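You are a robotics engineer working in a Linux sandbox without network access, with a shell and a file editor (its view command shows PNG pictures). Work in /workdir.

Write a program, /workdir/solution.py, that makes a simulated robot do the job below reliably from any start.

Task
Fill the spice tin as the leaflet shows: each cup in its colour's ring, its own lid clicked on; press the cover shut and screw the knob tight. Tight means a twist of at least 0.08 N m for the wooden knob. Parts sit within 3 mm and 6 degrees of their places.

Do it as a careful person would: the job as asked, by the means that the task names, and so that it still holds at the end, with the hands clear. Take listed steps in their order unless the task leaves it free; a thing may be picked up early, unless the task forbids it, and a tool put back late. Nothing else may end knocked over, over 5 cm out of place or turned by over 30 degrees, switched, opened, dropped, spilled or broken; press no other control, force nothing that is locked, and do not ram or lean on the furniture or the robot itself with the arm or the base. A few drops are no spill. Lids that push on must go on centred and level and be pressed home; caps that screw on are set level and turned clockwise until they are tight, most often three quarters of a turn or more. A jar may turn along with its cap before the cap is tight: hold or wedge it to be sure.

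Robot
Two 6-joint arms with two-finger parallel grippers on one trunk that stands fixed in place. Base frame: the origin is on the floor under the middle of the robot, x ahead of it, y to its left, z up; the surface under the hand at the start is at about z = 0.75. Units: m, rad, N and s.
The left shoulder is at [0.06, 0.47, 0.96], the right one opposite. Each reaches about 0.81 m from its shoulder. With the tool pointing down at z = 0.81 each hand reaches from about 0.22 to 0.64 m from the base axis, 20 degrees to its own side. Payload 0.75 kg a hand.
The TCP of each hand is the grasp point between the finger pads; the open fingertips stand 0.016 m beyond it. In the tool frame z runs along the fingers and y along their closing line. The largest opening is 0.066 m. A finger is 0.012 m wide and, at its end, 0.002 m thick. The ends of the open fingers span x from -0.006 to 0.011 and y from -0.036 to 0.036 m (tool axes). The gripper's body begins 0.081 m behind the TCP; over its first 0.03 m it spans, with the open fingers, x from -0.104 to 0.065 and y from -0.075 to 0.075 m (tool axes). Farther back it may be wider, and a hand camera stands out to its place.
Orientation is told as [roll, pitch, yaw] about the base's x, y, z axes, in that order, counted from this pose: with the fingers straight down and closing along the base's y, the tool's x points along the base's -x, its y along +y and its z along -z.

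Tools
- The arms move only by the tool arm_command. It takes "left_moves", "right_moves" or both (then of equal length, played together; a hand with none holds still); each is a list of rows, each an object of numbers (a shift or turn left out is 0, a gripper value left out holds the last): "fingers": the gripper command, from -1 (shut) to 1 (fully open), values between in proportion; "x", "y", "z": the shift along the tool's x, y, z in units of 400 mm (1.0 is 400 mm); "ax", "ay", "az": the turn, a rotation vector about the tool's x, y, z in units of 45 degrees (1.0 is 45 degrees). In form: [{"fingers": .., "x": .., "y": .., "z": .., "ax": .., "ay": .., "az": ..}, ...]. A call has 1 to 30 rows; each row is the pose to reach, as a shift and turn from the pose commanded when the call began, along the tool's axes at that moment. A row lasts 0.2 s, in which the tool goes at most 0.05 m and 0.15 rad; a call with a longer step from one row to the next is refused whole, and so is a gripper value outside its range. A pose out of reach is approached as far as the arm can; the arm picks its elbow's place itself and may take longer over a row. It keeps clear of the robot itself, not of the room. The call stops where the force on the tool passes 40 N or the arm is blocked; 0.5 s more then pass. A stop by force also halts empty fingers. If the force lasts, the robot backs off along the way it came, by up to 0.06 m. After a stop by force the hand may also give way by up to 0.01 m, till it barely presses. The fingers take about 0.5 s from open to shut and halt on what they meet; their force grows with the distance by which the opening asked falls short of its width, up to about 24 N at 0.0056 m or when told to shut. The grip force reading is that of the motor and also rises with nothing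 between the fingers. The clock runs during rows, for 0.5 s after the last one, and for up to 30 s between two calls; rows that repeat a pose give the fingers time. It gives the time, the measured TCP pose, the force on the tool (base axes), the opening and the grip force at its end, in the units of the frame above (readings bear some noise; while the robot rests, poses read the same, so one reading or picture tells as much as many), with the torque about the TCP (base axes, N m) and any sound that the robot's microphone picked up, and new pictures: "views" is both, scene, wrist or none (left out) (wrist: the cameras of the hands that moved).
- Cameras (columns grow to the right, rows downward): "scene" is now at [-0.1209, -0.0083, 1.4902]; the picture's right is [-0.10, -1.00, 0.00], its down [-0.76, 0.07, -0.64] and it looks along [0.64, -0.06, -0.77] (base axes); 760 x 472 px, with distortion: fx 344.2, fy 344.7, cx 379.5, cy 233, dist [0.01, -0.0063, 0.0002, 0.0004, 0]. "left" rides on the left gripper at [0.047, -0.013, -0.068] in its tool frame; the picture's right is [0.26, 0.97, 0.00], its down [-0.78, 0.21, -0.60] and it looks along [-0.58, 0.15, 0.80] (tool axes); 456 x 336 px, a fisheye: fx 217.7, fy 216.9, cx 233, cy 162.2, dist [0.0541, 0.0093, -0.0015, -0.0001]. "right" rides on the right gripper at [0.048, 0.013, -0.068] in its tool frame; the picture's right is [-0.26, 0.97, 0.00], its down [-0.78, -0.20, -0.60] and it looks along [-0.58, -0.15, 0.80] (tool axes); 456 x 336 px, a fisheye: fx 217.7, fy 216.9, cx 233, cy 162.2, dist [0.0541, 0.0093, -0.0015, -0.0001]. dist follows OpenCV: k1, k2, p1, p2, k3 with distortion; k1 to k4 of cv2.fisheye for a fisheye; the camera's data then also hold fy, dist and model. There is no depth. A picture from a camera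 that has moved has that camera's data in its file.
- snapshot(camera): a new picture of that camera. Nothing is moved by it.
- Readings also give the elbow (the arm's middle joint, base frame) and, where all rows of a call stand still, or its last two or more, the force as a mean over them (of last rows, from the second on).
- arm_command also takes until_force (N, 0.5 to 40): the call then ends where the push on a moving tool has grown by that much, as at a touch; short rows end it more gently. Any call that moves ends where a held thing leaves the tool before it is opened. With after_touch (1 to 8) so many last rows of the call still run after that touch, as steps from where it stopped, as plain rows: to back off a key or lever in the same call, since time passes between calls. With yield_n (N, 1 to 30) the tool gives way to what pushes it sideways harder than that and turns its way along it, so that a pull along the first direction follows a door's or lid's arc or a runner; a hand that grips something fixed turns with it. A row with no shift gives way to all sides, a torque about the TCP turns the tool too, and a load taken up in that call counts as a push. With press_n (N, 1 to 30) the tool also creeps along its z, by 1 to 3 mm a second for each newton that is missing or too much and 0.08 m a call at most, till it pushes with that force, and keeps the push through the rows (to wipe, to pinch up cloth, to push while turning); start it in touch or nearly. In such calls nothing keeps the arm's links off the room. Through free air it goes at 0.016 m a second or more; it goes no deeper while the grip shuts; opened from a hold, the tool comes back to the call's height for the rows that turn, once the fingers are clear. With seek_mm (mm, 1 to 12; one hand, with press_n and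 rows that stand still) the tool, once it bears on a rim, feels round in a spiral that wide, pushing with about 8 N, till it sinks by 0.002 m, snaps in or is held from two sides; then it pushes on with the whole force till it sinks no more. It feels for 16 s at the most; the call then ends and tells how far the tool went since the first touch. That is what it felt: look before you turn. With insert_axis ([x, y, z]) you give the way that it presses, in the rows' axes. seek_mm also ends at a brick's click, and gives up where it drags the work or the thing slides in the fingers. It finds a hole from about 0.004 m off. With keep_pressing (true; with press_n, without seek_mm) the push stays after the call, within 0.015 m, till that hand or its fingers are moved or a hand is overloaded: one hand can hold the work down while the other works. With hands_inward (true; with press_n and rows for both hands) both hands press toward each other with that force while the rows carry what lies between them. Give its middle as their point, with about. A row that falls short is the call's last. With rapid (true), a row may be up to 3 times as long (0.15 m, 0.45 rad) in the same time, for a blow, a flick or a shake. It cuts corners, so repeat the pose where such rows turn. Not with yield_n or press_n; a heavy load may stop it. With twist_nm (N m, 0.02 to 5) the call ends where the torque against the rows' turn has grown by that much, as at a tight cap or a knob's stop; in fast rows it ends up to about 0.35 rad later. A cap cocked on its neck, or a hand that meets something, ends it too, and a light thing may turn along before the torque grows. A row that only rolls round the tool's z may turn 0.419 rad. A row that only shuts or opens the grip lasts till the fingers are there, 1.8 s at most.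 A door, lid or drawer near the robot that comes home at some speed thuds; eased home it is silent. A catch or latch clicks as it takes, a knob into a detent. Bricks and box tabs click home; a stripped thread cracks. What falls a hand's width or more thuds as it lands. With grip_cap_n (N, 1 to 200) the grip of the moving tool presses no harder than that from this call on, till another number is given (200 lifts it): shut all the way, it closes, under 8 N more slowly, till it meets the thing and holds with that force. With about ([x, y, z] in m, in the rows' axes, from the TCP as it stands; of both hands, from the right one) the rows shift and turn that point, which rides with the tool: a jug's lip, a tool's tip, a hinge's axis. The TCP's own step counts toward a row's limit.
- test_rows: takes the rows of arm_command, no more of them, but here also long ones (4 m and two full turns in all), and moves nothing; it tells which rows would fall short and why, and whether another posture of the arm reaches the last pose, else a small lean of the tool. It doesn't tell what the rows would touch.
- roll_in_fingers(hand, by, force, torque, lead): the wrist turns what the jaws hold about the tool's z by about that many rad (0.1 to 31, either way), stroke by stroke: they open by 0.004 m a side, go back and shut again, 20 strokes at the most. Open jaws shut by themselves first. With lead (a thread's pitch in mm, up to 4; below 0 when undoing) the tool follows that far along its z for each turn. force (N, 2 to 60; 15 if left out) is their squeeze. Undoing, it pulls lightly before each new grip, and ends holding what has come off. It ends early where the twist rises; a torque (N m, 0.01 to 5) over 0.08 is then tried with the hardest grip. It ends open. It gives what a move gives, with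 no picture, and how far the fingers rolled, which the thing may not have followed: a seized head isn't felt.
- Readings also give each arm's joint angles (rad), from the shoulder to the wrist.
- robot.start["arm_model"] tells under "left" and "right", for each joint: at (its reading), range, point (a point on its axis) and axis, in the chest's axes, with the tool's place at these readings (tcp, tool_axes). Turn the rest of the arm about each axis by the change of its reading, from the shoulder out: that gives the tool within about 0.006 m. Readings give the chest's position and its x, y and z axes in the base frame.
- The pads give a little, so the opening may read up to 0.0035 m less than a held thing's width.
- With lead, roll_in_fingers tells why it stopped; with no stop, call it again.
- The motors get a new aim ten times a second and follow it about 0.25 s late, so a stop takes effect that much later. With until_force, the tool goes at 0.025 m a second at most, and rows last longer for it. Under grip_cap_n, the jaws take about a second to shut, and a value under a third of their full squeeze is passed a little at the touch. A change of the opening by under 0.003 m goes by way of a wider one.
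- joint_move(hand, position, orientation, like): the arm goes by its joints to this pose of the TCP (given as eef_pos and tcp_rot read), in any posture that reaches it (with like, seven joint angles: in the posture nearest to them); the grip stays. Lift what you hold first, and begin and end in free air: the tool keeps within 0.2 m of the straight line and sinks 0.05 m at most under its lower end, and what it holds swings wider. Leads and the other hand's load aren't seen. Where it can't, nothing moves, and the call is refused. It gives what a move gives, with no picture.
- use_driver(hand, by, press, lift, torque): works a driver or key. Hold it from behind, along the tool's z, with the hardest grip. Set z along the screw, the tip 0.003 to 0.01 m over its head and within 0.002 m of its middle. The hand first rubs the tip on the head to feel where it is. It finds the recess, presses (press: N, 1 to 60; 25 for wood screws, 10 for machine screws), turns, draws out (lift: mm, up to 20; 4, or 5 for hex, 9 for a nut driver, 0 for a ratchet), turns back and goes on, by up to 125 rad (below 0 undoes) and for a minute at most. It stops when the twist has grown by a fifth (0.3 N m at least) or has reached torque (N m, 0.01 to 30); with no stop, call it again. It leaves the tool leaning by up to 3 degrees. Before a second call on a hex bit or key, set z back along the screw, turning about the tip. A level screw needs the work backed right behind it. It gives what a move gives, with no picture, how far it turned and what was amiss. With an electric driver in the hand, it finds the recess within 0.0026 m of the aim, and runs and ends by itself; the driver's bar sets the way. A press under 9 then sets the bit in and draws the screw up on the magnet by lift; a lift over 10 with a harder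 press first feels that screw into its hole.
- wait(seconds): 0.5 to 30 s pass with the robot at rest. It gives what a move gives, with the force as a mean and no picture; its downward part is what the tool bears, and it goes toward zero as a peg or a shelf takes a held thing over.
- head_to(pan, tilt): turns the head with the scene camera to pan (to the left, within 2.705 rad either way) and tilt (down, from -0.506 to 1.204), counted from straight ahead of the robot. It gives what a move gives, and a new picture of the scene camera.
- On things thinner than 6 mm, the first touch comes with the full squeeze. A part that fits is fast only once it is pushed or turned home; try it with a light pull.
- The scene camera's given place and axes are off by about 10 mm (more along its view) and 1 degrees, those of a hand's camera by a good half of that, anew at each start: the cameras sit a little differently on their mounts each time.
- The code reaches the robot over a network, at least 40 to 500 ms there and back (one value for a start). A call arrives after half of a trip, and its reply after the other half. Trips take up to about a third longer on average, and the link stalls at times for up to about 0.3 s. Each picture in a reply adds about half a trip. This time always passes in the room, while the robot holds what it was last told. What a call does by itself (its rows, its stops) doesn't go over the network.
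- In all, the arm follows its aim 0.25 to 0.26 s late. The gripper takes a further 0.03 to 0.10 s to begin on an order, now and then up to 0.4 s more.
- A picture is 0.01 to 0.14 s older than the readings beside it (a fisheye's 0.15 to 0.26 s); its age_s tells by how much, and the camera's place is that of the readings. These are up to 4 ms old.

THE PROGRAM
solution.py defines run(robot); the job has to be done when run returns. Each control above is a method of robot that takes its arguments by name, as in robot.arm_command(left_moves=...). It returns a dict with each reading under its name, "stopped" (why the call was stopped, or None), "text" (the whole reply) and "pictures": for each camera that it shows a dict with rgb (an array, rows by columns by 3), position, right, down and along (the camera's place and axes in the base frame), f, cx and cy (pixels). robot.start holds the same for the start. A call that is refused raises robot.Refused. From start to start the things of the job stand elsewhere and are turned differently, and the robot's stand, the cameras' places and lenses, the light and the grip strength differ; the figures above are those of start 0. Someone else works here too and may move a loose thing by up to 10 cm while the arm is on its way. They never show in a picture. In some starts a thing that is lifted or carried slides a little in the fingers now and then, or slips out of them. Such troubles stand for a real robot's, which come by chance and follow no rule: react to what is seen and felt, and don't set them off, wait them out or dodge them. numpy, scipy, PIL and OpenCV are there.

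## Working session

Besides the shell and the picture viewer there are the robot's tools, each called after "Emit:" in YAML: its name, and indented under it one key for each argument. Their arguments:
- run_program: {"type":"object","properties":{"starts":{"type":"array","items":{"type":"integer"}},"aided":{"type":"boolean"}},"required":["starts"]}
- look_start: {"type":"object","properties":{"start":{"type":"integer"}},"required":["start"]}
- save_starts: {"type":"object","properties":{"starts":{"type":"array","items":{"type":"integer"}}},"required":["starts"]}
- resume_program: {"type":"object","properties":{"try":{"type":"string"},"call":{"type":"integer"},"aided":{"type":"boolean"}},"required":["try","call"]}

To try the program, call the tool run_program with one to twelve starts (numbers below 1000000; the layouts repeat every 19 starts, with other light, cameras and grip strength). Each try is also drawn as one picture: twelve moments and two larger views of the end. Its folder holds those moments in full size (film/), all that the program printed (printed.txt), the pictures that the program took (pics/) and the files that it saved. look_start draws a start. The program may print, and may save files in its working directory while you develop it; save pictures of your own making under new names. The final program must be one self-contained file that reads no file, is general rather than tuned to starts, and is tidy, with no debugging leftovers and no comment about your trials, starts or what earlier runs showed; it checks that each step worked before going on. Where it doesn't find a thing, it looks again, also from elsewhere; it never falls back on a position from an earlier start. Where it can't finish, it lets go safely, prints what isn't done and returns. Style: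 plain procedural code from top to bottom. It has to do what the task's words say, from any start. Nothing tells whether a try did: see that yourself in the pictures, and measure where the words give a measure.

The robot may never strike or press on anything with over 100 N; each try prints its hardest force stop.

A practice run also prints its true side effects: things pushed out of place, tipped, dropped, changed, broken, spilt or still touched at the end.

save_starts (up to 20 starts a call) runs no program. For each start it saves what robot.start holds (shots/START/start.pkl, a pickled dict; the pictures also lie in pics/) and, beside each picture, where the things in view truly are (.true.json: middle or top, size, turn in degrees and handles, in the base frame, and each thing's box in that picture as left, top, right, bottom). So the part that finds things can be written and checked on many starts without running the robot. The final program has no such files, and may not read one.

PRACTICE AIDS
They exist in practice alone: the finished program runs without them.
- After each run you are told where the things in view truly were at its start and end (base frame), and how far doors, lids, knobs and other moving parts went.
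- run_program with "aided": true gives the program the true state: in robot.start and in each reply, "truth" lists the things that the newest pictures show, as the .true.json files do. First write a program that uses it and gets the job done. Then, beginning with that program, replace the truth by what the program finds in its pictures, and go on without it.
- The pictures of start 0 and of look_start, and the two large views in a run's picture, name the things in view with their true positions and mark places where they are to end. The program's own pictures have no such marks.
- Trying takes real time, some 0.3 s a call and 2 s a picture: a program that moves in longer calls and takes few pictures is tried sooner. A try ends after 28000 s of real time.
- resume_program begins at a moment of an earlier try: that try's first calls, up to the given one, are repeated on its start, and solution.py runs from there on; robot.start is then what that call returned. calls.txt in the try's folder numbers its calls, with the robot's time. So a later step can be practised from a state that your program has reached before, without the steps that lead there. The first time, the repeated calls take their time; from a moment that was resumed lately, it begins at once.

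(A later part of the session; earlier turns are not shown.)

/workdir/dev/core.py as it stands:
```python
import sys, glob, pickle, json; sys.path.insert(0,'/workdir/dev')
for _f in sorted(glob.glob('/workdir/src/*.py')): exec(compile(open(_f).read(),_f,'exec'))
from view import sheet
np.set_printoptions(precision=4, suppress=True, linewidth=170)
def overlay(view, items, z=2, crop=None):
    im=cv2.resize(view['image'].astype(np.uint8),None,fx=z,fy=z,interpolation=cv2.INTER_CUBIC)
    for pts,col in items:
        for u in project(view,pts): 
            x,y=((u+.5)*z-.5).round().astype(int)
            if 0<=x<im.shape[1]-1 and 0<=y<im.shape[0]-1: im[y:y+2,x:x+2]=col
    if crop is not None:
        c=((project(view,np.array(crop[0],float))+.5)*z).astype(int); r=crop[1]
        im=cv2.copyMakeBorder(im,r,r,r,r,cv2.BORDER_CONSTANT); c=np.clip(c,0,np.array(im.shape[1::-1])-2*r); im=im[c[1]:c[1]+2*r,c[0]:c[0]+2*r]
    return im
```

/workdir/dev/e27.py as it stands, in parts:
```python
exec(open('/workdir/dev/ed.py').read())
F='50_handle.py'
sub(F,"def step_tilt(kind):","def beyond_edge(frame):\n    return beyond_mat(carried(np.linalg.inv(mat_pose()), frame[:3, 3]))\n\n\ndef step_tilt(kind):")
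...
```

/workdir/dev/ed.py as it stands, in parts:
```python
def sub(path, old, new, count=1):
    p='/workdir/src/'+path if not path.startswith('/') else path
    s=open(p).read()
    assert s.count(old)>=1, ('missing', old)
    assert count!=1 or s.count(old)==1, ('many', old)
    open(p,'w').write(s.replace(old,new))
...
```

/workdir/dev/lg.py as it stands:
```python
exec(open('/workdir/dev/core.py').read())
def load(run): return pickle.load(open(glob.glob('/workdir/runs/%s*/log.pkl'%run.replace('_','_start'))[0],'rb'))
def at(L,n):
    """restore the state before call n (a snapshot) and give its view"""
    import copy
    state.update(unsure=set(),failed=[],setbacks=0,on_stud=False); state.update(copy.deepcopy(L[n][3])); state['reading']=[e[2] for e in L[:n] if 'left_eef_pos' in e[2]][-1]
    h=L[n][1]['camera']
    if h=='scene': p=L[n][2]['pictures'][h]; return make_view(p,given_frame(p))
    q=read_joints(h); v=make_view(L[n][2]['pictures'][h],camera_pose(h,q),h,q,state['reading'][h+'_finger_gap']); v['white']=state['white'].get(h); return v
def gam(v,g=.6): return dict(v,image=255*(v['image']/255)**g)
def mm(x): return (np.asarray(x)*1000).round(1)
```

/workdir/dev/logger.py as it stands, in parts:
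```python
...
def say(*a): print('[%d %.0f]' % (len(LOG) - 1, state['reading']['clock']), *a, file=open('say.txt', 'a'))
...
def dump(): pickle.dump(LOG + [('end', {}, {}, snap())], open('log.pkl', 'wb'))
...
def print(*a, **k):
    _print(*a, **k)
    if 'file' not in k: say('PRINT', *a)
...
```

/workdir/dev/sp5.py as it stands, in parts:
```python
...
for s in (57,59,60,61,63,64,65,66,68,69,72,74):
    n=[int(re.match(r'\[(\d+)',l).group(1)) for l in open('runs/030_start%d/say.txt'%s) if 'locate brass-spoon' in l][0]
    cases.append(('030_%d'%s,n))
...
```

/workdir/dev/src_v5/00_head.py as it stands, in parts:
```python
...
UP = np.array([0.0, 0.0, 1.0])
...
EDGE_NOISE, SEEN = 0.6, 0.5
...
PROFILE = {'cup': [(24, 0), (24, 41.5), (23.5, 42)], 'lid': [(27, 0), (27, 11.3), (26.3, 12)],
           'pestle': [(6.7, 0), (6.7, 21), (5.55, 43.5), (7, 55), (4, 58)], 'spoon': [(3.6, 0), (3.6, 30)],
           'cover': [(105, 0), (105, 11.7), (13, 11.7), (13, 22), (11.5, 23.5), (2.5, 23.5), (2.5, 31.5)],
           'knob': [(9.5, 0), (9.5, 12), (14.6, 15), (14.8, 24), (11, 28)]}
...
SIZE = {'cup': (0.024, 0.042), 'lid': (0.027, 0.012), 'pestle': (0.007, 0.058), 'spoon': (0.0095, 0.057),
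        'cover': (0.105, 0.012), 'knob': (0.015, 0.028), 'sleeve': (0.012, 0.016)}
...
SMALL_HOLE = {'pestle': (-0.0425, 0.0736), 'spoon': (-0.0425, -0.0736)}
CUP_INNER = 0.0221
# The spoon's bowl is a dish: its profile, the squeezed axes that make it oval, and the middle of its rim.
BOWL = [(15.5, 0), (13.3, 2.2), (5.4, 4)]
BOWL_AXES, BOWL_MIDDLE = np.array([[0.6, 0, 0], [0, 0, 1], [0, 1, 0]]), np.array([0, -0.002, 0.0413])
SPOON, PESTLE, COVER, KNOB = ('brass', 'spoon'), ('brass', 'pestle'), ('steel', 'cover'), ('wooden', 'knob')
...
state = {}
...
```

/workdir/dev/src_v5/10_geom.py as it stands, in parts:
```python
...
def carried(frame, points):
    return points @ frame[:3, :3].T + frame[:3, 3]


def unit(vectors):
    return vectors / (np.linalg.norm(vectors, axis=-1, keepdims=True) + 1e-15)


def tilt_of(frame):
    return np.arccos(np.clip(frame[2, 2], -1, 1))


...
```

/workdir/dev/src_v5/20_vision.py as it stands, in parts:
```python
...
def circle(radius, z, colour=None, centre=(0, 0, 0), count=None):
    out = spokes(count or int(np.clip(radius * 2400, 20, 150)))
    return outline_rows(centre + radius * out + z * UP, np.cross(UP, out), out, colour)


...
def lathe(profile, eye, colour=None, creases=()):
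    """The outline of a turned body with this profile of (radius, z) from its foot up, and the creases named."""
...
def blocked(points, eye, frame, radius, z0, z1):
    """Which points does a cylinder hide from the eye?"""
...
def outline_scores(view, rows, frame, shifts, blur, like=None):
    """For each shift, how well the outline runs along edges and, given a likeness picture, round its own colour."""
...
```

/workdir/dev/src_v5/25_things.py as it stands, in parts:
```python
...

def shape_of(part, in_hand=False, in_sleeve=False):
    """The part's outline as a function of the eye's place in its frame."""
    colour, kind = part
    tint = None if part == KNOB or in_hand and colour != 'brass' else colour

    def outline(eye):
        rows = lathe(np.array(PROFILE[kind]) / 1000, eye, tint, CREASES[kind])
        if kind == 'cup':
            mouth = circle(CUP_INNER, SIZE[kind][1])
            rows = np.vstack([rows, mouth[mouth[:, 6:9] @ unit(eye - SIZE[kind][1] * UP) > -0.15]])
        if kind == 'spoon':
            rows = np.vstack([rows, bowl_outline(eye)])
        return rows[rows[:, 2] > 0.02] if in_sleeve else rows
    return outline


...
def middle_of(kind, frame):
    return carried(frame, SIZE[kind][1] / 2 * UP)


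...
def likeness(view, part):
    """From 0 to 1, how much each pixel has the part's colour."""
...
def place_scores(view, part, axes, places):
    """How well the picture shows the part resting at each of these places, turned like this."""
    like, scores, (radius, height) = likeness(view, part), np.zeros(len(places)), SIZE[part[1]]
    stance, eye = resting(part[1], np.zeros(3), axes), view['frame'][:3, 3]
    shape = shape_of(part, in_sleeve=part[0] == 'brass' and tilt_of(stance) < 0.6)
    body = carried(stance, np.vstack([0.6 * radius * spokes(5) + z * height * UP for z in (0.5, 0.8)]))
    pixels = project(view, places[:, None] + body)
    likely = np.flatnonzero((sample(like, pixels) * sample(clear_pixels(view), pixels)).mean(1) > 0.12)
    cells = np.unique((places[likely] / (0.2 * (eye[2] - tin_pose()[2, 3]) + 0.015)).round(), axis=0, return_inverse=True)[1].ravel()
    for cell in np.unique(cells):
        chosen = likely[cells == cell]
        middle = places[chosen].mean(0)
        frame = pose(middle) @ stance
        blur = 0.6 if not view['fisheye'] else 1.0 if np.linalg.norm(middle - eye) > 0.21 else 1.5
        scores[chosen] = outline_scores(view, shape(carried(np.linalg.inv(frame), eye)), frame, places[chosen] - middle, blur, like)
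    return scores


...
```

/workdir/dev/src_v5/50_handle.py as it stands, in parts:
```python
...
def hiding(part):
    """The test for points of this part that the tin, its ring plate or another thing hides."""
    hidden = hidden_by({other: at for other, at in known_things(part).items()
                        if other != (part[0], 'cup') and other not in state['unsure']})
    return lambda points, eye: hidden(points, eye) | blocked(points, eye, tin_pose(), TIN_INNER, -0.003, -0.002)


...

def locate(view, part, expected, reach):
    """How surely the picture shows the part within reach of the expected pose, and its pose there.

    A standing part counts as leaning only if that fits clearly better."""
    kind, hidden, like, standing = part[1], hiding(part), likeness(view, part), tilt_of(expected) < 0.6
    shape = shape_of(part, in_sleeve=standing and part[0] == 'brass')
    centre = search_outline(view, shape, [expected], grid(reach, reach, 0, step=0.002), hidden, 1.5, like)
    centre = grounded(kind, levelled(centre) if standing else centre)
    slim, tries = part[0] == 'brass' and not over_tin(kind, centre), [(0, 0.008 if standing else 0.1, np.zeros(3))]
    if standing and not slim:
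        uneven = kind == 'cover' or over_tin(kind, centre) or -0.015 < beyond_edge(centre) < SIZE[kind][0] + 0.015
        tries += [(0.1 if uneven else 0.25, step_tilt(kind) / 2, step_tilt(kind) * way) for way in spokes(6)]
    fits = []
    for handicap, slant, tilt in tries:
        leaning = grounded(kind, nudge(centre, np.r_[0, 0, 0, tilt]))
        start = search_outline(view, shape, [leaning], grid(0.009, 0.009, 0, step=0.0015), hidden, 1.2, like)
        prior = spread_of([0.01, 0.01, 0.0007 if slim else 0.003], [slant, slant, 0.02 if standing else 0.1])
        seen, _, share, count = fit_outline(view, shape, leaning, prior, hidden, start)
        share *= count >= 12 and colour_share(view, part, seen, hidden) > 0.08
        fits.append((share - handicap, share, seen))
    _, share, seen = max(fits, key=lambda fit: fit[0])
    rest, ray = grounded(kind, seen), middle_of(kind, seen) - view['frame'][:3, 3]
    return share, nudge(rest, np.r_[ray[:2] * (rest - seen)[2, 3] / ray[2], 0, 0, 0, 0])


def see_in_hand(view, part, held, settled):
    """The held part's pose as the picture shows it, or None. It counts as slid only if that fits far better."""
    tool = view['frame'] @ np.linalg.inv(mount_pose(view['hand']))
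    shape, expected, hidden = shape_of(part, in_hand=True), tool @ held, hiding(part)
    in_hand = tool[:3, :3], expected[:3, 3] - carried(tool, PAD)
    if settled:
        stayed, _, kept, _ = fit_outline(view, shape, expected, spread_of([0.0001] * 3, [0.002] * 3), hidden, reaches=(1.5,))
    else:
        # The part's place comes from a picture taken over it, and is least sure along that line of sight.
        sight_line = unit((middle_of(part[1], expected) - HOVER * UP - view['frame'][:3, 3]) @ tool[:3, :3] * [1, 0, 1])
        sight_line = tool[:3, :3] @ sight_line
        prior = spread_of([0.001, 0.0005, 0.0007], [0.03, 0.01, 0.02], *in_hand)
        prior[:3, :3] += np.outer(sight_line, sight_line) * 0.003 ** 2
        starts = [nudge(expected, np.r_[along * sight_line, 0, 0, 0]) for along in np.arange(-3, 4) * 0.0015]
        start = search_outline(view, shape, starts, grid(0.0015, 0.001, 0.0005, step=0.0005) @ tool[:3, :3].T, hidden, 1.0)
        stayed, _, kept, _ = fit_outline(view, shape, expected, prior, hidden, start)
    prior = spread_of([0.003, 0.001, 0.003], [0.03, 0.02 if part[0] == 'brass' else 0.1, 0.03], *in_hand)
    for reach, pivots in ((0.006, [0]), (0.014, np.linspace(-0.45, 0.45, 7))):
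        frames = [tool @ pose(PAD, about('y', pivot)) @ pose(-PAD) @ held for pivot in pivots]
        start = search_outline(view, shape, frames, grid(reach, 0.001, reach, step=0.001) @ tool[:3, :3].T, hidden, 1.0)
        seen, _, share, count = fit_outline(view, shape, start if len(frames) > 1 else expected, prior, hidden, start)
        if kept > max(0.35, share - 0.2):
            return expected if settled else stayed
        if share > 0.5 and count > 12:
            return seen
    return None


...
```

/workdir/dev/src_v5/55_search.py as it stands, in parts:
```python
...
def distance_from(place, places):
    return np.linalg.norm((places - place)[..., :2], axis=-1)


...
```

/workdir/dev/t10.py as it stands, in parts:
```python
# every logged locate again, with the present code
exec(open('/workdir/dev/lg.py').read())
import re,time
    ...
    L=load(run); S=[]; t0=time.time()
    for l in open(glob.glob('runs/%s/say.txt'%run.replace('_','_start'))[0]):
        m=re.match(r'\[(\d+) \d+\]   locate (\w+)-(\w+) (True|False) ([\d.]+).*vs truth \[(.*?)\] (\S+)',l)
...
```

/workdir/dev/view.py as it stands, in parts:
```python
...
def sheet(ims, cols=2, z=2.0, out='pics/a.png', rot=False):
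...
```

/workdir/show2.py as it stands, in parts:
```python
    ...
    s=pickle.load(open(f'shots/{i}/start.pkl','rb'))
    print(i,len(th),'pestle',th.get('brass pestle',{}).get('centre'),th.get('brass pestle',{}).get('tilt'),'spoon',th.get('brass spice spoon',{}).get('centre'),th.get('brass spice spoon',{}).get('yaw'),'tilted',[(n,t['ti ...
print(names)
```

```bash
cd /workdir; cat > dev/mkspoon.py <<'E'
# collect spoon locate cases into a small pickle
exec(open('/workdir/dev/lg.py').read())
import re,copy
cases=[]
for d in sorted(glob.glob('runs/03[02]_*')):
    ns=[int(l[1:].split()[0]) for l in open(d+'/say.txt') if 'locate brass-spoon' in l and l.strip().endswith('] 0')]
    ns=ns[:4]
    if not ns: continue
    L=pickle.load(open(d+'/log.pkl','rb'))
    for n in ns:
        v=at(L,n); tr=[t for e in L[:n+1] for t in e[2].get('truth',[]) or [] if t['name']=='brass spice spoon'][-1]
        st=copy.deepcopy({k:x for k,x in state.items() if k not in('robot','reading')}); st['reading']={k:x for k,x in state['reading'].items() if k not in('pictures','truth')}
        v['image']=v['image'].astype(np.uint8)
        cases.append((d[5:].replace('start',''),n,v,st,tr))
    del L
pickle.dump(cases,open('dev/spoon.pkl','wb')); print(len(cases))
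E
python dev/mkspoon.py; cat > dev/q9.py <<'E'
exec(open('/workdir/dev/lg.py').read())
cases=pickle.load(open('dev/spoon.pkl','rb')); ims=[]
for name,n,v,st,tr in cases:
    if sys.argv[1:] and not any(name.endswith(a) for a in sys.argv[1:]): continue
    state.clear(); state.update(st); v=dict(v,image=v['image'].astype(np.float32))
    ex=state['loose'].get(SPOON)
    share,seen=locate(v,SPOON,ex,0.02)
    print(name,n,'%.2f'%share,'moved',mm(seen[:3,3]-ex[:3,3]),'truth',mm(middle_of('spoon',seen)-tr['centre']),tr['yaw'])
    rows=shape_of(SPOON)(carried(np.linalg.inv(seen),v['frame'][:3,3]))
    a=overlay(gam(v,.8),[],4,(middle_of('spoon',seen),130))[::-1,::-1][:,60:200]
    b=overlay(gam(v,.8),[(carried(seen,rows[:,:3]),(255,0,255))],4,(middle_of('spoon',seen),130))[::-1,::-1][:,60:200]
    im=np.hstack([a,b]).copy(); cv2.putText(im,'%s %d %.2f'%(name,n,share),(2,14),0,.5,(255,255,0),1); ims.append(im)
sheet(ims[:20],5,1)
E
python dev/q9.py 030_59 030_63 030_61 032_101 032_113 032_111
```

```text
43
030_59 59 0.51 moved [ 2.8 -0.2 -0.2] truth [  1.8 -12.8  -0.3] -90.0
030_59 78 0.60 moved [-1.9 -0.6  0. ] truth [-2.1 -8.1 -0.3] -60.0
030_59 80 0.53 moved [-8.1  6.4  0. ] truth [ -1.4 -22.7  -0.3] -60.0
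030_61 56 0.78 moved [ 4.1 -2.3  0.5] truth [ 7.1 -4.1  1.3] -90.0
030_61 58 0.85 moved [-4.4  9.4  0. ] truth [ 6.6 -4.4  1.3] -90.0
030_61 60 0.64 moved [-0.2  9.8  0. ] truth [ 6.8 -3.9  1.3] -90.0
030_61 62 0.76 moved [-0.1  9.4  0. ] truth [ 6.8 -4.4  1.3] -90.0
030_63 73 0.73 moved [2.3 0.9 0.7] truth [4.7 2.9 1.8] -90.0
030_63 89 0.43 moved [  4.  -13.3   0. ] truth [ 10.7 -12.7   1.8] 120.0
030_63 91 0.53 moved [-2.5  4.4  0. ] truth [ 11.8 -16.1   1.8] 120.0
030_63 93 0.51 moved [-6.6 -2.6  0. ] truth [  5.7 -16.    1.8] 120.0
032_101 74 0.77 moved [2.7 0.8 0.5] truth [4.6 3.5 2. ] -90.0
032_101 89 0.52 moved [  3.  -12.7   0. ] truth [  9.6 -11.7   2. ] 120.0
032_101 91 0.52 moved [ 0.   0.4 -0. ] truth [  9.7 -11.3   2. ] 120.0
032_111 58 0.61 moved [0.6 2.3 0.3] truth [-5.9  3.2  1.3] -90.0
032_113 100 0.58 moved [ 2.   7.1 -0.2] truth [-2.5  6.   1.1] -90.0
032_113 118 0.46 moved [-2.1  3.6  0. ] truth [-7.7  0.1  1.1] 25.0
032_113 130 0.45 moved [-6.8  0.3 -0. ] truth [-8.6 -0.9  0.8] 25.0
032_113 142 0.67 moved [-2.4  1.4  0. ] truth [-3.3  1.5  0.9] 25.0
```

View /workdir/pics/a.png

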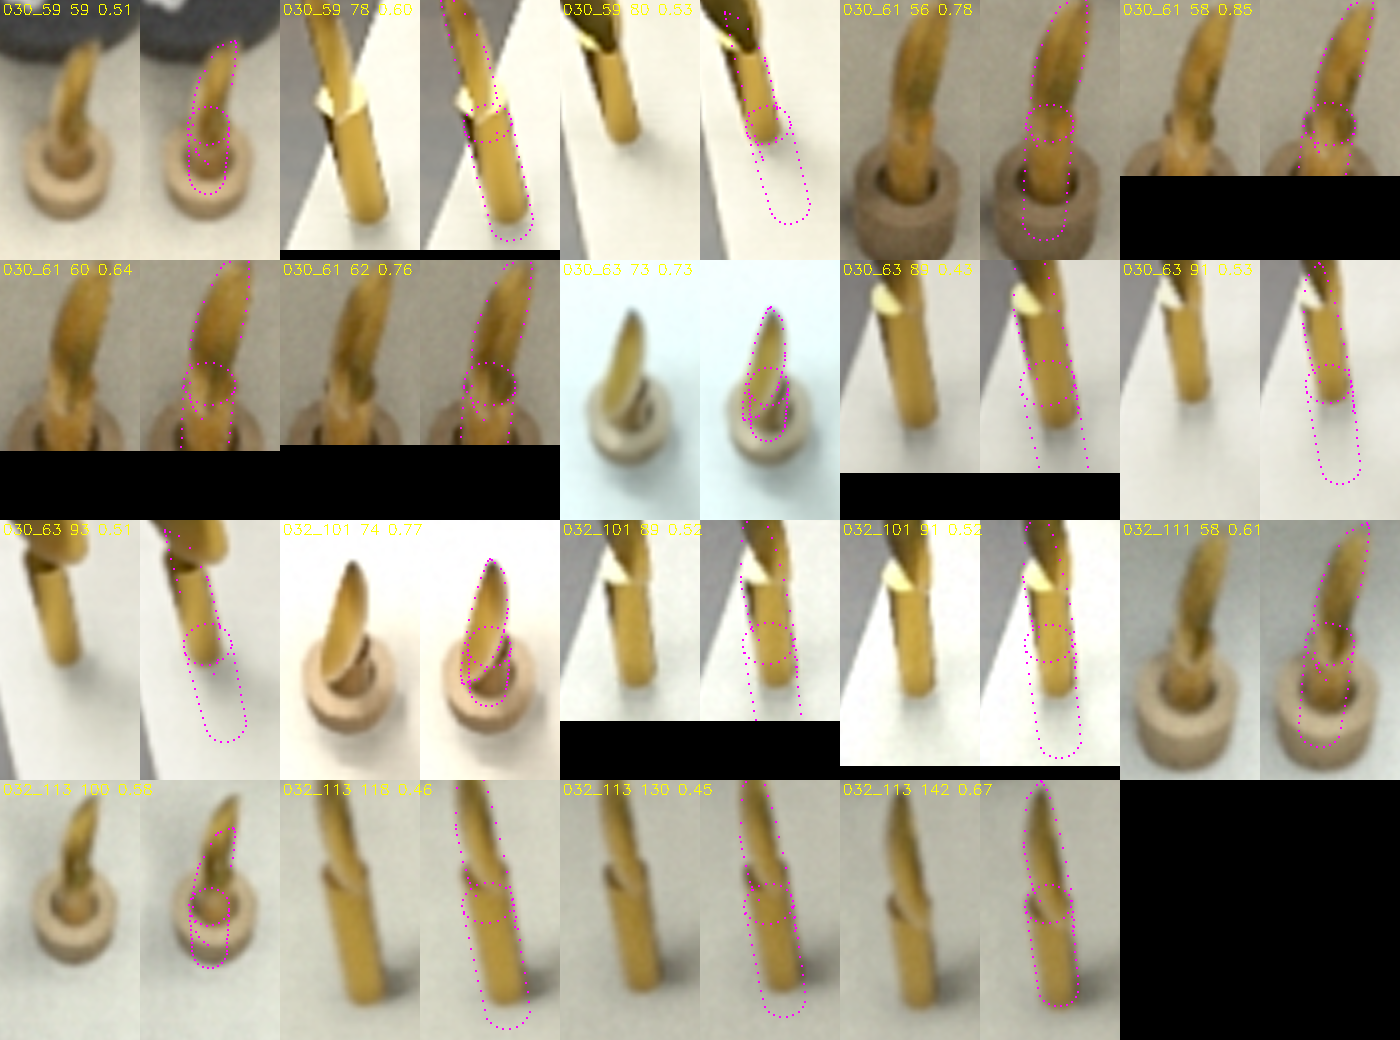

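```bash
cd /workdir; sed -i "s/'locate brass-spoon' in l and/('locate brass-spoon' in l or 'locate brass-pestle' in l) and/; s/ns=\[int(l\[1:\].split()\[0\]) for/ns=[(int(l[1:].split()[0]),'spoon' if 'spoon' in l else 'pestle') for/; s/ns=ns\[:4\]/ns=ns[:6]/; s/for n in ns:/for n,kind in ns:/; s/t\['name'\]=='brass spice spoon'/t['name'].endswith(kind)/; s/,n,v,st,tr))/,n,v,st,tr,kind))/" dev/mkspoon.py; python dev/mkspoon.py; cat > dev/q10.py <<'E'
exec(open('/workdir/dev/lg.py').read())
cases=pickle.load(open('dev/spoon.pkl','rb'))
for K in ('spoon','pestle'):
    tot=0; part=('brass',K); cnt=0
    R=np.arange(0.004,0.0141,0.00025); H=np.arange(0.0,0.0241,0.0005)
    for name,n,v,st,tr,kind in cases:
        if kind!=K: continue
        state.clear(); state.update(st); v=dict(v,image=v['image'].astype(np.float32))
        ex=state['loose'].get(part); sl=state['loose'].get((K,'sleeve'))
        if sl is None or np.linalg.norm((ex-sl)[:2,3])>0.015: continue
        share,seen=locate(v,part,ex,0.02)
        if share<0.72: continue
        eye=carried(np.linalg.inv(seen),v['frame'][:3,3]); S=np.zeros((len(R),len(H)))
        for i,r in enumerate(R):
            rows=circle(r,0,count=40); rows=rows[rows[:,6:9]@unit(eye*[1,1,0])>-0.5]
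            S[i]=outline_scores(v,rows,seen,H[:,None]*UP,0.6)
        tot=tot+S; cnt+=1
    tot/=cnt; print(K,cnt)
    from scipy.ndimage import maximum_filter
    pk=np.argwhere((tot==maximum_filter(tot,5)))
    for i,j in sorted(pk,key=lambda p:-tot[tuple(p)])[:6]: print('  r',mm(R[i]),'z',mm(H[j]),'%.2f'%tot[i,j])
E
python dev/q10.py
```

```text
74
spoon 21
  r 5.3 z 13.5 0.56
  r 8.5 z 12.5 0.44
  r 7.0 z 16.5 0.36
  r 9.5 z 0.0 0.35
  r 4.0 z 19.0 0.26
  r 6.5 z 1.5 0.19
pestle 25
  r 8.8 z 17.0 0.58
  r 11.8 z 16.0 0.48
  r 12.5 z 2.5 0.46
  r 6.8 z 18.5 0.33
```

```bash
cd /workdir; cat dev/ed.py; python - <<'E'
exec(open('dev/ed.py').read())
sub('00_head',"CUP_INNER = 0.0221\n","CUP_INNER = 0.0221\n# The sleeves in which the pestle and the spoon stand at first: inner and outer radius, and height.\nSLEEVE = {'pestle': (0.0087, 0.0118, 0.0165), 'spoon': (0.0053, 0.0085, 0.013)}\n")
sub('25_things',"""def shape_of(part,""","""def sleeve_outline(kind, eye):
    inner, outer, height = SLEEVE[kind]
    rows = np.vstack([lathe([(outer, 0), (outer, height)], eye, creases=[1]), circle(inner, height)])
    return rows[~blocked(rows[:, :3], eye, np.eye(4), PROFILE[kind][0][0] / 1000, 0, SIZE[kind][1])]


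def shape_of(part,""")
sub('25_things',"return rows[rows[:, 2] > 0.02] if in_sleeve else rows","return np.vstack([rows[rows[:, 2] > SLEEVE[kind][2]], sleeve_outline(kind, eye)]) if in_sleeve else rows")
sub('25_things',"""    shape = shape_of(part, in_sleeve=part[0] == 'brass' and tilt_of(stance) < 0.6)
""","""    lowest = 0.02 if part[0] == 'brass' and tilt_of(stance) < 0.6 else -1
""")
sub('25_things',"""        scores[chosen] = outline_scores(view, shape(carried(np.linalg.inv(frame), eye)), frame, places[chosen] - middle, blur, like)
""","""        rows = shape_of(part)(carried(np.linalg.inv(frame), eye))
        scores[chosen] = outline_scores(view, rows[rows[:, 2] > lowest], frame, places[chosen] - middle, blur, like)
""")
sub('50_handle','''def locate(view, part, expected, reach):
    """How surely the picture shows the part within reach of the expected pose, and its pose there.

    A standing part counts as leaning only if that fits clearly better."""
    kind, hidden, like, standing = part[1], hiding(part), likeness(view, part), tilt_of(expected) < 0.6
    shape = shape_of(part, in_sleeve=standing and part[0] == 'brass')
''','''def fit_at_rest(view, part, shape, expected, reach):
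    """Fit this outline of a part that rests on something. A standing part counts as leaning only if that fits clearly better."""
    kind, hidden, like, standing = part[1], hiding(part), likeness(view, part), tilt_of(expected) < 0.6
''')
sub('50_handle','''def see_in_hand(''','''def locate(view, part, expected, reach):
    """How surely the picture shows the part within reach of the expected pose, and its pose there."""
    sleeve = state['loose'].get((part[1], 'sleeve'))
    fits = [fit_at_rest(view, part, shape_of(part), expected, reach)]
    if sleeve is not None and tilt_of(expected) < 0.6 and distance_from(sleeve[:3, 3], expected[:3, 3]) < 0.03:
        fits.append(fit_at_rest(view, part, shape_of(part, in_sleeve=True), expected, reach))
    return fits[-1] if fits[-1][0] > max(SEEN, fits[0][0] - 0.15) else fits[0]


def see_in_hand(''')
E
cat > dev/q9.py <<'E'
exec(open('/workdir/dev/lg.py').read())
cases=pickle.load(open('dev/spoon.pkl','rb')); ims=[]
f0=fit_at_rest; R=[]
def fit_at_rest(*a):
    r=f0(*a); R.append(r); return r
for name,n,v,st,tr,kind in cases:
    if kind!=sys.argv[1]: continue
    part=('brass',kind); R.clear()
    state.clear(); state.update(st); v=dict(v,image=v['image'].astype(np.float32))
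    ex=state['loose'].get(part)
    share,seen=locate(v,part,ex,0.02)
    print(name,n,'%.2f'%share,['%.2f'%r[0] for r in R],'apart',mm(R[0][1]-R[-1][1])[:2,3],'moved',mm(seen[:3,3]-ex[:3,3]),'truth',mm(middle_of(kind,seen)-tr['centre']),tr['yaw'])
    if sys.argv[2:] and not any(name.endswith(a) for a in sys.argv[2:]): continue
    rows=shape_of(part,in_sleeve=len(R)>1 and seen is R[1][1])(carried(np.linalg.inv(seen),v['frame'][:3,3]))
    b=overlay(gam(v,.8),[(carried(seen,rows[:,:3]),(255,0,255))],4,(middle_of(kind,seen),150))[::-1,::-1][:,80:220]
    im=b.copy(); cv2.putText(im,'%s %d'%(name,n),(2,14),0,.5,(255,255,0),1); ims.append(im)
sheet(ims[:44],11,1)
E
python dev/q9.py spoon
```

```text
def sub(path, old, new, count=1):
    p='/workdir/src/'+path if not path.startswith('/') else path
    s=open(p).read()
    assert s.count(old)>=1, ('missing', old)
    assert count!=1 or s.count(old)==1, ('many', old)
    open(p,'w').write(s.replace(old,new))
def redef(path, name, new):
    import re
    p='/workdir/src/'+path; s=open(p).read()
    m=re.search(r'^def %s\(.*?(?=^def |^# ----|\Z)'%name, s, re.S|re.M)
    assert m, name
    tail='' if m.end()==len(s) else '\n\n'
    open(p,'w').write(s[:m.start()]+(new.strip('\n')+'\n'+tail if new else '')+s[m.end():])Traceback (most recent call last):
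  File "<stdin>", line 2, in <module>
  File "<string>", line 3, in sub
FileNotFoundError: [Errno 2] No such file or directory: '/workdir/src/00_head'
Traceback (most recent call last):
  File "/workdir/dev/q9.py", line 3, in <module>
    f0=fit_at_rest; R=[]
       ^^^^^^^^^^^
NameError: name 'fit_at_rest' is not defined
```

View /workdir/pics/a.png

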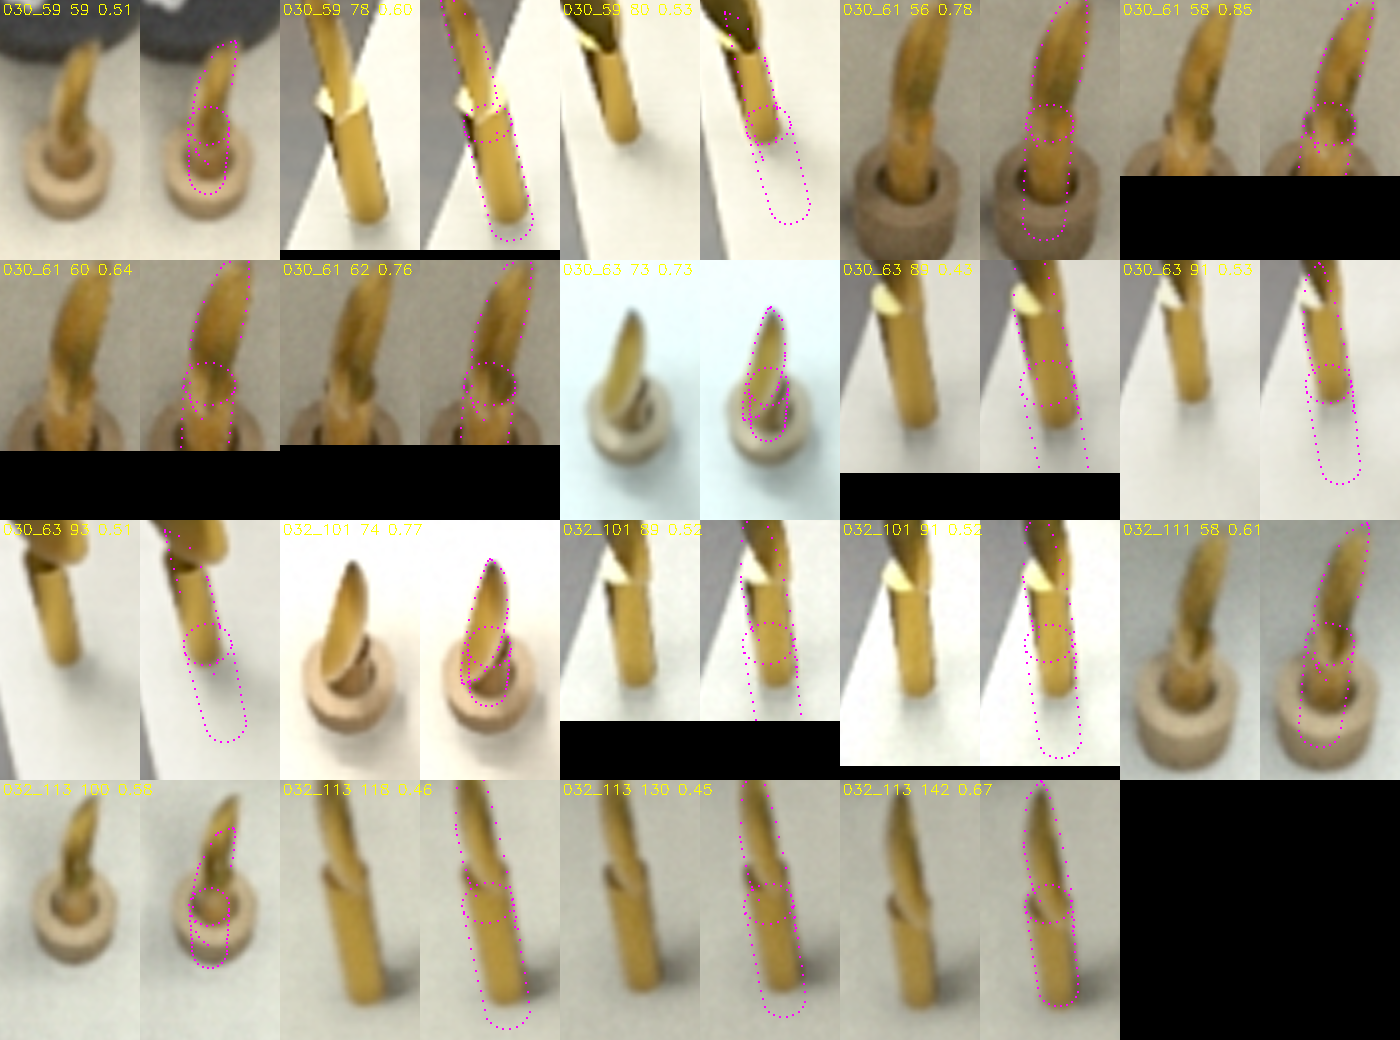

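```bash
cd /workdir; sed -i "s#p='/workdir/src/'+path if not#path=path if path.endswith('.py') else path+'.py'\n    p='/workdir/src/'+path if not#; s#p='/workdir/src/'+path; s=open#p='/workdir/src/'+path+('' if path.endswith('.py') else '.py'); s=open#" dev/ed.py; python - <<'E'
exec(open('dev/ed.py').read())
sub('00_head',"CUP_INNER = 0.0221\n","CUP_INNER = 0.0221\n# The sleeves in which the pestle and the spoon stand at first: inner and outer radius, and height.\nSLEEVE = {'pestle': (0.0087, 0.0118, 0.0165), 'spoon': (0.0053, 0.0085, 0.013)}\n")
sub('25_things',"""def shape_of(part,""","""def sleeve_outline(kind, eye):
    inner, outer, height = SLEEVE[kind]
    rows = np.vstack([lathe([(outer, 0), (outer, height)], eye, creases=[1]), circle(inner, height)])
    return rows[~blocked(rows[:, :3], eye, np.eye(4), PROFILE[kind][0][0] / 1000, 0, SIZE[kind][1])]


def shape_of(part,""")
sub('25_things',"return rows[rows[:, 2] > 0.02] if in_sleeve else rows","return np.vstack([rows[rows[:, 2] > SLEEVE[kind][2]], sleeve_outline(kind, eye)]) if in_sleeve else rows")
sub('25_things',"""    shape = shape_of(part, in_sleeve=part[0] == 'brass' and tilt_of(stance) < 0.6)
""","""    lowest = 0.02 if part[0] == 'brass' and tilt_of(stance) < 0.6 else -1
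""")
sub('25_things',"""        scores[chosen] = outline_scores(view, shape(carried(np.linalg.inv(frame), eye)), frame, places[chosen] - middle, blur, like)
""","""        rows = shape_of(part)(carried(np.linalg.inv(frame), eye))
        scores[chosen] = outline_scores(view, rows[rows[:, 2] > lowest], frame, places[chosen] - middle, blur, like)
""")
sub('50_handle','''def locate(view, part, expected, reach):
    """How surely the picture shows the part within reach of the expected pose, and its pose there.

    A standing part counts as leaning only if that fits clearly better."""
    kind, hidden, like, standing = part[1], hiding(part), likeness(view, part), tilt_of(expected) < 0.6
    shape = shape_of(part, in_sleeve=standing and part[0] == 'brass')
''','''def fit_at_rest(view, part, shape, expected, reach):
    """Fit this outline of a part that rests on something. A standing part counts as leaning only if that fits clearly better."""
    kind, hidden, like, standing = part[1], hiding(part), likeness(view, part), tilt_of(expected) < 0.6
''')
sub('50_handle','''def see_in_hand(''','''def locate(view, part, expected, reach):
    """How surely the picture shows the part within reach of the expected pose, and its pose there."""
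    sleeve = state['loose'].get((part[1], 'sleeve'))
    fits = [fit_at_rest(view, part, shape_of(part), expected, reach)]
    if sleeve is not None and tilt_of(expected) < 0.6 and distance_from(sleeve[:3, 3], expected[:3, 3]) < 0.03:
        fits.append(fit_at_rest(view, part, shape_of(part, in_sleeve=True), expected, reach))
    return fits[-1] if fits[-1][0] > max(SEEN, fits[0][0] - 0.15) else fits[0]


def see_in_hand(''')
E
python dev/q9.py spoon | sed 's/  */ /g'
```

```text
030_57 80 0.72 ['0.72', '0.72'] apart [0. 0.] moved [ 1.7 -0.9 -0.4] truth [-5.2 -4.9 0.5] -90.0
030_59 59 0.47 ['0.47', '0.47'] apart [0. 0.] moved [ 2.8 -0.1 -0.2] truth [ 1.8 -12.8 -0.3] -90.0
030_59 78 0.62 ['0.62'] apart [0. 0.] moved [-1.9 -0.6 0. ] truth [-2.1 -8.1 -0.3] -60.0
030_59 80 0.55 ['0.55'] apart [0. 0.] moved [-9.2 24.7 0. ] truth [-2.6 -4.3 -0.3] -60.0
030_60 54 0.58 ['0.58', '0.58'] apart [0. 0.] moved [ 1.8 0. -0.4] truth [ 2.8 -8.1 1.4] -90.0
030_61 56 0.74 ['0.74', '0.74'] apart [0. 0.] moved [ 4.1 -2.3 0.5] truth [ 7.1 -4.1 1.3] -90.0
030_61 58 0.84 ['0.84', '0.84'] apart [0. 0.] moved [-4.4 9.3 0. ] truth [ 6.6 -4.4 1.3] -90.0
030_61 60 0.66 ['0.66', '0.66'] apart [0. 0.] moved [-0.2 9.7 0. ] truth [ 6.8 -4. 1.3] -90.0
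030_61 62 0.75 ['0.75', '0.75'] apart [0. 0.] moved [-0.2 9.3 0. ] truth [ 6.8 -4.4 1.3] -90.0
030_63 73 0.69 ['0.69', '0.69'] apart [0. 0.] moved [2.4 0.9 0.7] truth [4.7 2.9 1.8] -90.0
030_63 89 0.78 ['0.78'] apart [0. 0.] moved [-1.2 1.2 0. ] truth [5.4 1.9 1.8] 120.0
030_63 91 0.74 ['0.74'] apart [0. 0.] moved [-8.4 21.1 0. ] truth [5.9 0.6 1.8] 120.0
030_63 93 0.48 ['0.48'] apart [0. 0.] moved [-6.6 14. 0. ] truth [5.8 0.6 1.7] 120.0
030_64 59 0.76 ['0.76', '0.76'] apart [0. 0.] moved [2.2 0.1 0.4] truth [-8.6 -0. 1.7] -90.0
030_65 56 0.75 ['0.75', '0.75'] apart [0. 0.] moved [ 0.9 -0. -0.1] truth [ 3.1 -5.8 1.9] -90.0
030_66 57 0.71 ['0.68', '0.71'] apart [0. 0.1] moved [ 5.8 -0.5 0.4] truth [-1.4 6.3 1.3] -90.0
030_68 55 0.75 ['0.75', '0.75'] apart [0. 0.] moved [1.4 1.1 0.1] truth [-2.6 -1.7 1.3] -90.0
030_69 58 0.73 ['0.73', '0.73'] apart [0. 0.] moved [ 1.9 -1.1 -0.2] truth [ 0.9 -4.6 0.7] -90.0
030_72 76 0.85 ['0.85', '0.85'] apart [0. 0.] moved [ 2.1 -4.5 -0.7] truth [12.2 -7.2 -4.3] -90.0
030_72 94 0.82 ['0.82'] apart [0. 0.] moved [10.8 16.7 -0.3] truth [19.5 10.5 -4.6] -119.0
030_72 96 0.78 ['0.78'] apart [0. 0.] moved [ 0.6 -0.6 0. ] truth [18.6 8.9 -4.6] -119.0
030_74 57 0.85 ['0.85', '0.85'] apart [0. 0.] moved [ 4.3 -0.2 -0.5] truth [ 2.1 -4.8 0.3] -90.0
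030_74 59 0.88 ['0.88', '0.88'] apart [0. 0.] moved [-3.6 12.3 0. ] truth [ 2.1 -4.5 0.3] -90.0
032_100 76 0.83 ['0.83', '0.83'] apart [0. 0.] moved [-0.3 -3.4 0.2] truth [ 9.2 -12.1 1.6] -90.0
032_101 74 0.74 ['0.74', '0.74'] apart [0. 0.] moved [2.7 0.8 0.5] truth [4.6 3.5 2. ] -90.0
032_101 89 0.75 ['0.75'] apart [0. 0.] moved [-1. 0.1 0. ] truth [5.7 1.1 2. ] 120.0
032_101 91 0.72 ['0.72'] apart [0. 0.] moved [-3.9 14. -0. ] truth [5.8 2.3 2. ] 120.0
032_105 61 0.71 ['0.71', '0.71'] apart [0. 0.] moved [2.8 0.1 0.2] truth [1.1 0.4 1. ] -90.0
032_105 77 0.80 ['0.80'] apart [0. 0.] moved [-3.3 -0.8 0. ] truth [-2.2 -0.2 1. ] 29.0
032_107 61 0.81 ['0.81', '0.81'] apart [0. 0.] moved [ 1.2 -1.1 -0.3] truth [ 0.3 -4.6 -0. ] -90.0
032_108 58 0.78 ['0.78', '0.78'] apart [0. 0.] moved [ 1.3 -1.5 0.2] truth [ 7.9 -5.1 1.3] -90.0
032_109 60 0.78 ['0.78', '0.78'] apart [0. 0.] moved [ 0.3 -0.2 0.7] truth [ 3.3 -4.5 1.6] -90.0
032_110 72 0.79 ['0.79', '0.79'] apart [0. 0.] moved [ 2.2 -1.3 -0.7] truth [ 5.8 -8. 0.7] -90.0
032_110 91 0.76 ['0.76'] apart [0. 0.] moved [-0.6 0.2 0.2] truth [ 2.5 -3.2 0.9] -29.0
032_111 58 0.68 ['0.61', '0.68'] apart [-0.1 0.8] moved [0.7 1.5 0.3] truth [-5.8 2.5 1.3] -90.0
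032_112 60 0.78 ['0.78', '0.78'] apart [0. 0.] moved [ 0.7 -0.3 -0.8] truth [ 2.3 -5.1 0.3] -90.0
032_113 100 0.56 ['0.56', '0.56'] apart [ 0. -0.] moved [ 2.9 0.8 -0.2] truth [-1.6 -0.3 1.1] -90.0
032_113 118 0.68 ['0.68'] apart [0. 0.] moved [2.2 4.9 0. ] truth [-3.5 1.5 1.1] 25.0
032_113 130 0.84 ['0.84'] apart [0. 0.] moved [-2.2 1.6 0. ] truth [-4.1 0.6 0.9] 25.0
032_113 142 0.80 ['0.80'] apart [0. 0.] moved [-3. 1. 0.] truth [-3.9 1.1 0.9] 25.0
032_97 61 0.75 ['0.75', '0.75'] apart [0. 0.] moved [-1.6 -1.3 -0.6] truth [ 0.9 -14. -0.2] -90.0
032_97 76 0.80 ['0.80'] apart [0. 0.] moved [-0. 1.7 0.1] truth [-1.6 -7.8 -0.1] 1.0
032_99 56 0.87 ['0.87', '0.87'] apart [0. 0.] moved [ 3.7 -3.5 0.4] truth [ 6.9 -5.2 1.8] -90.0
```

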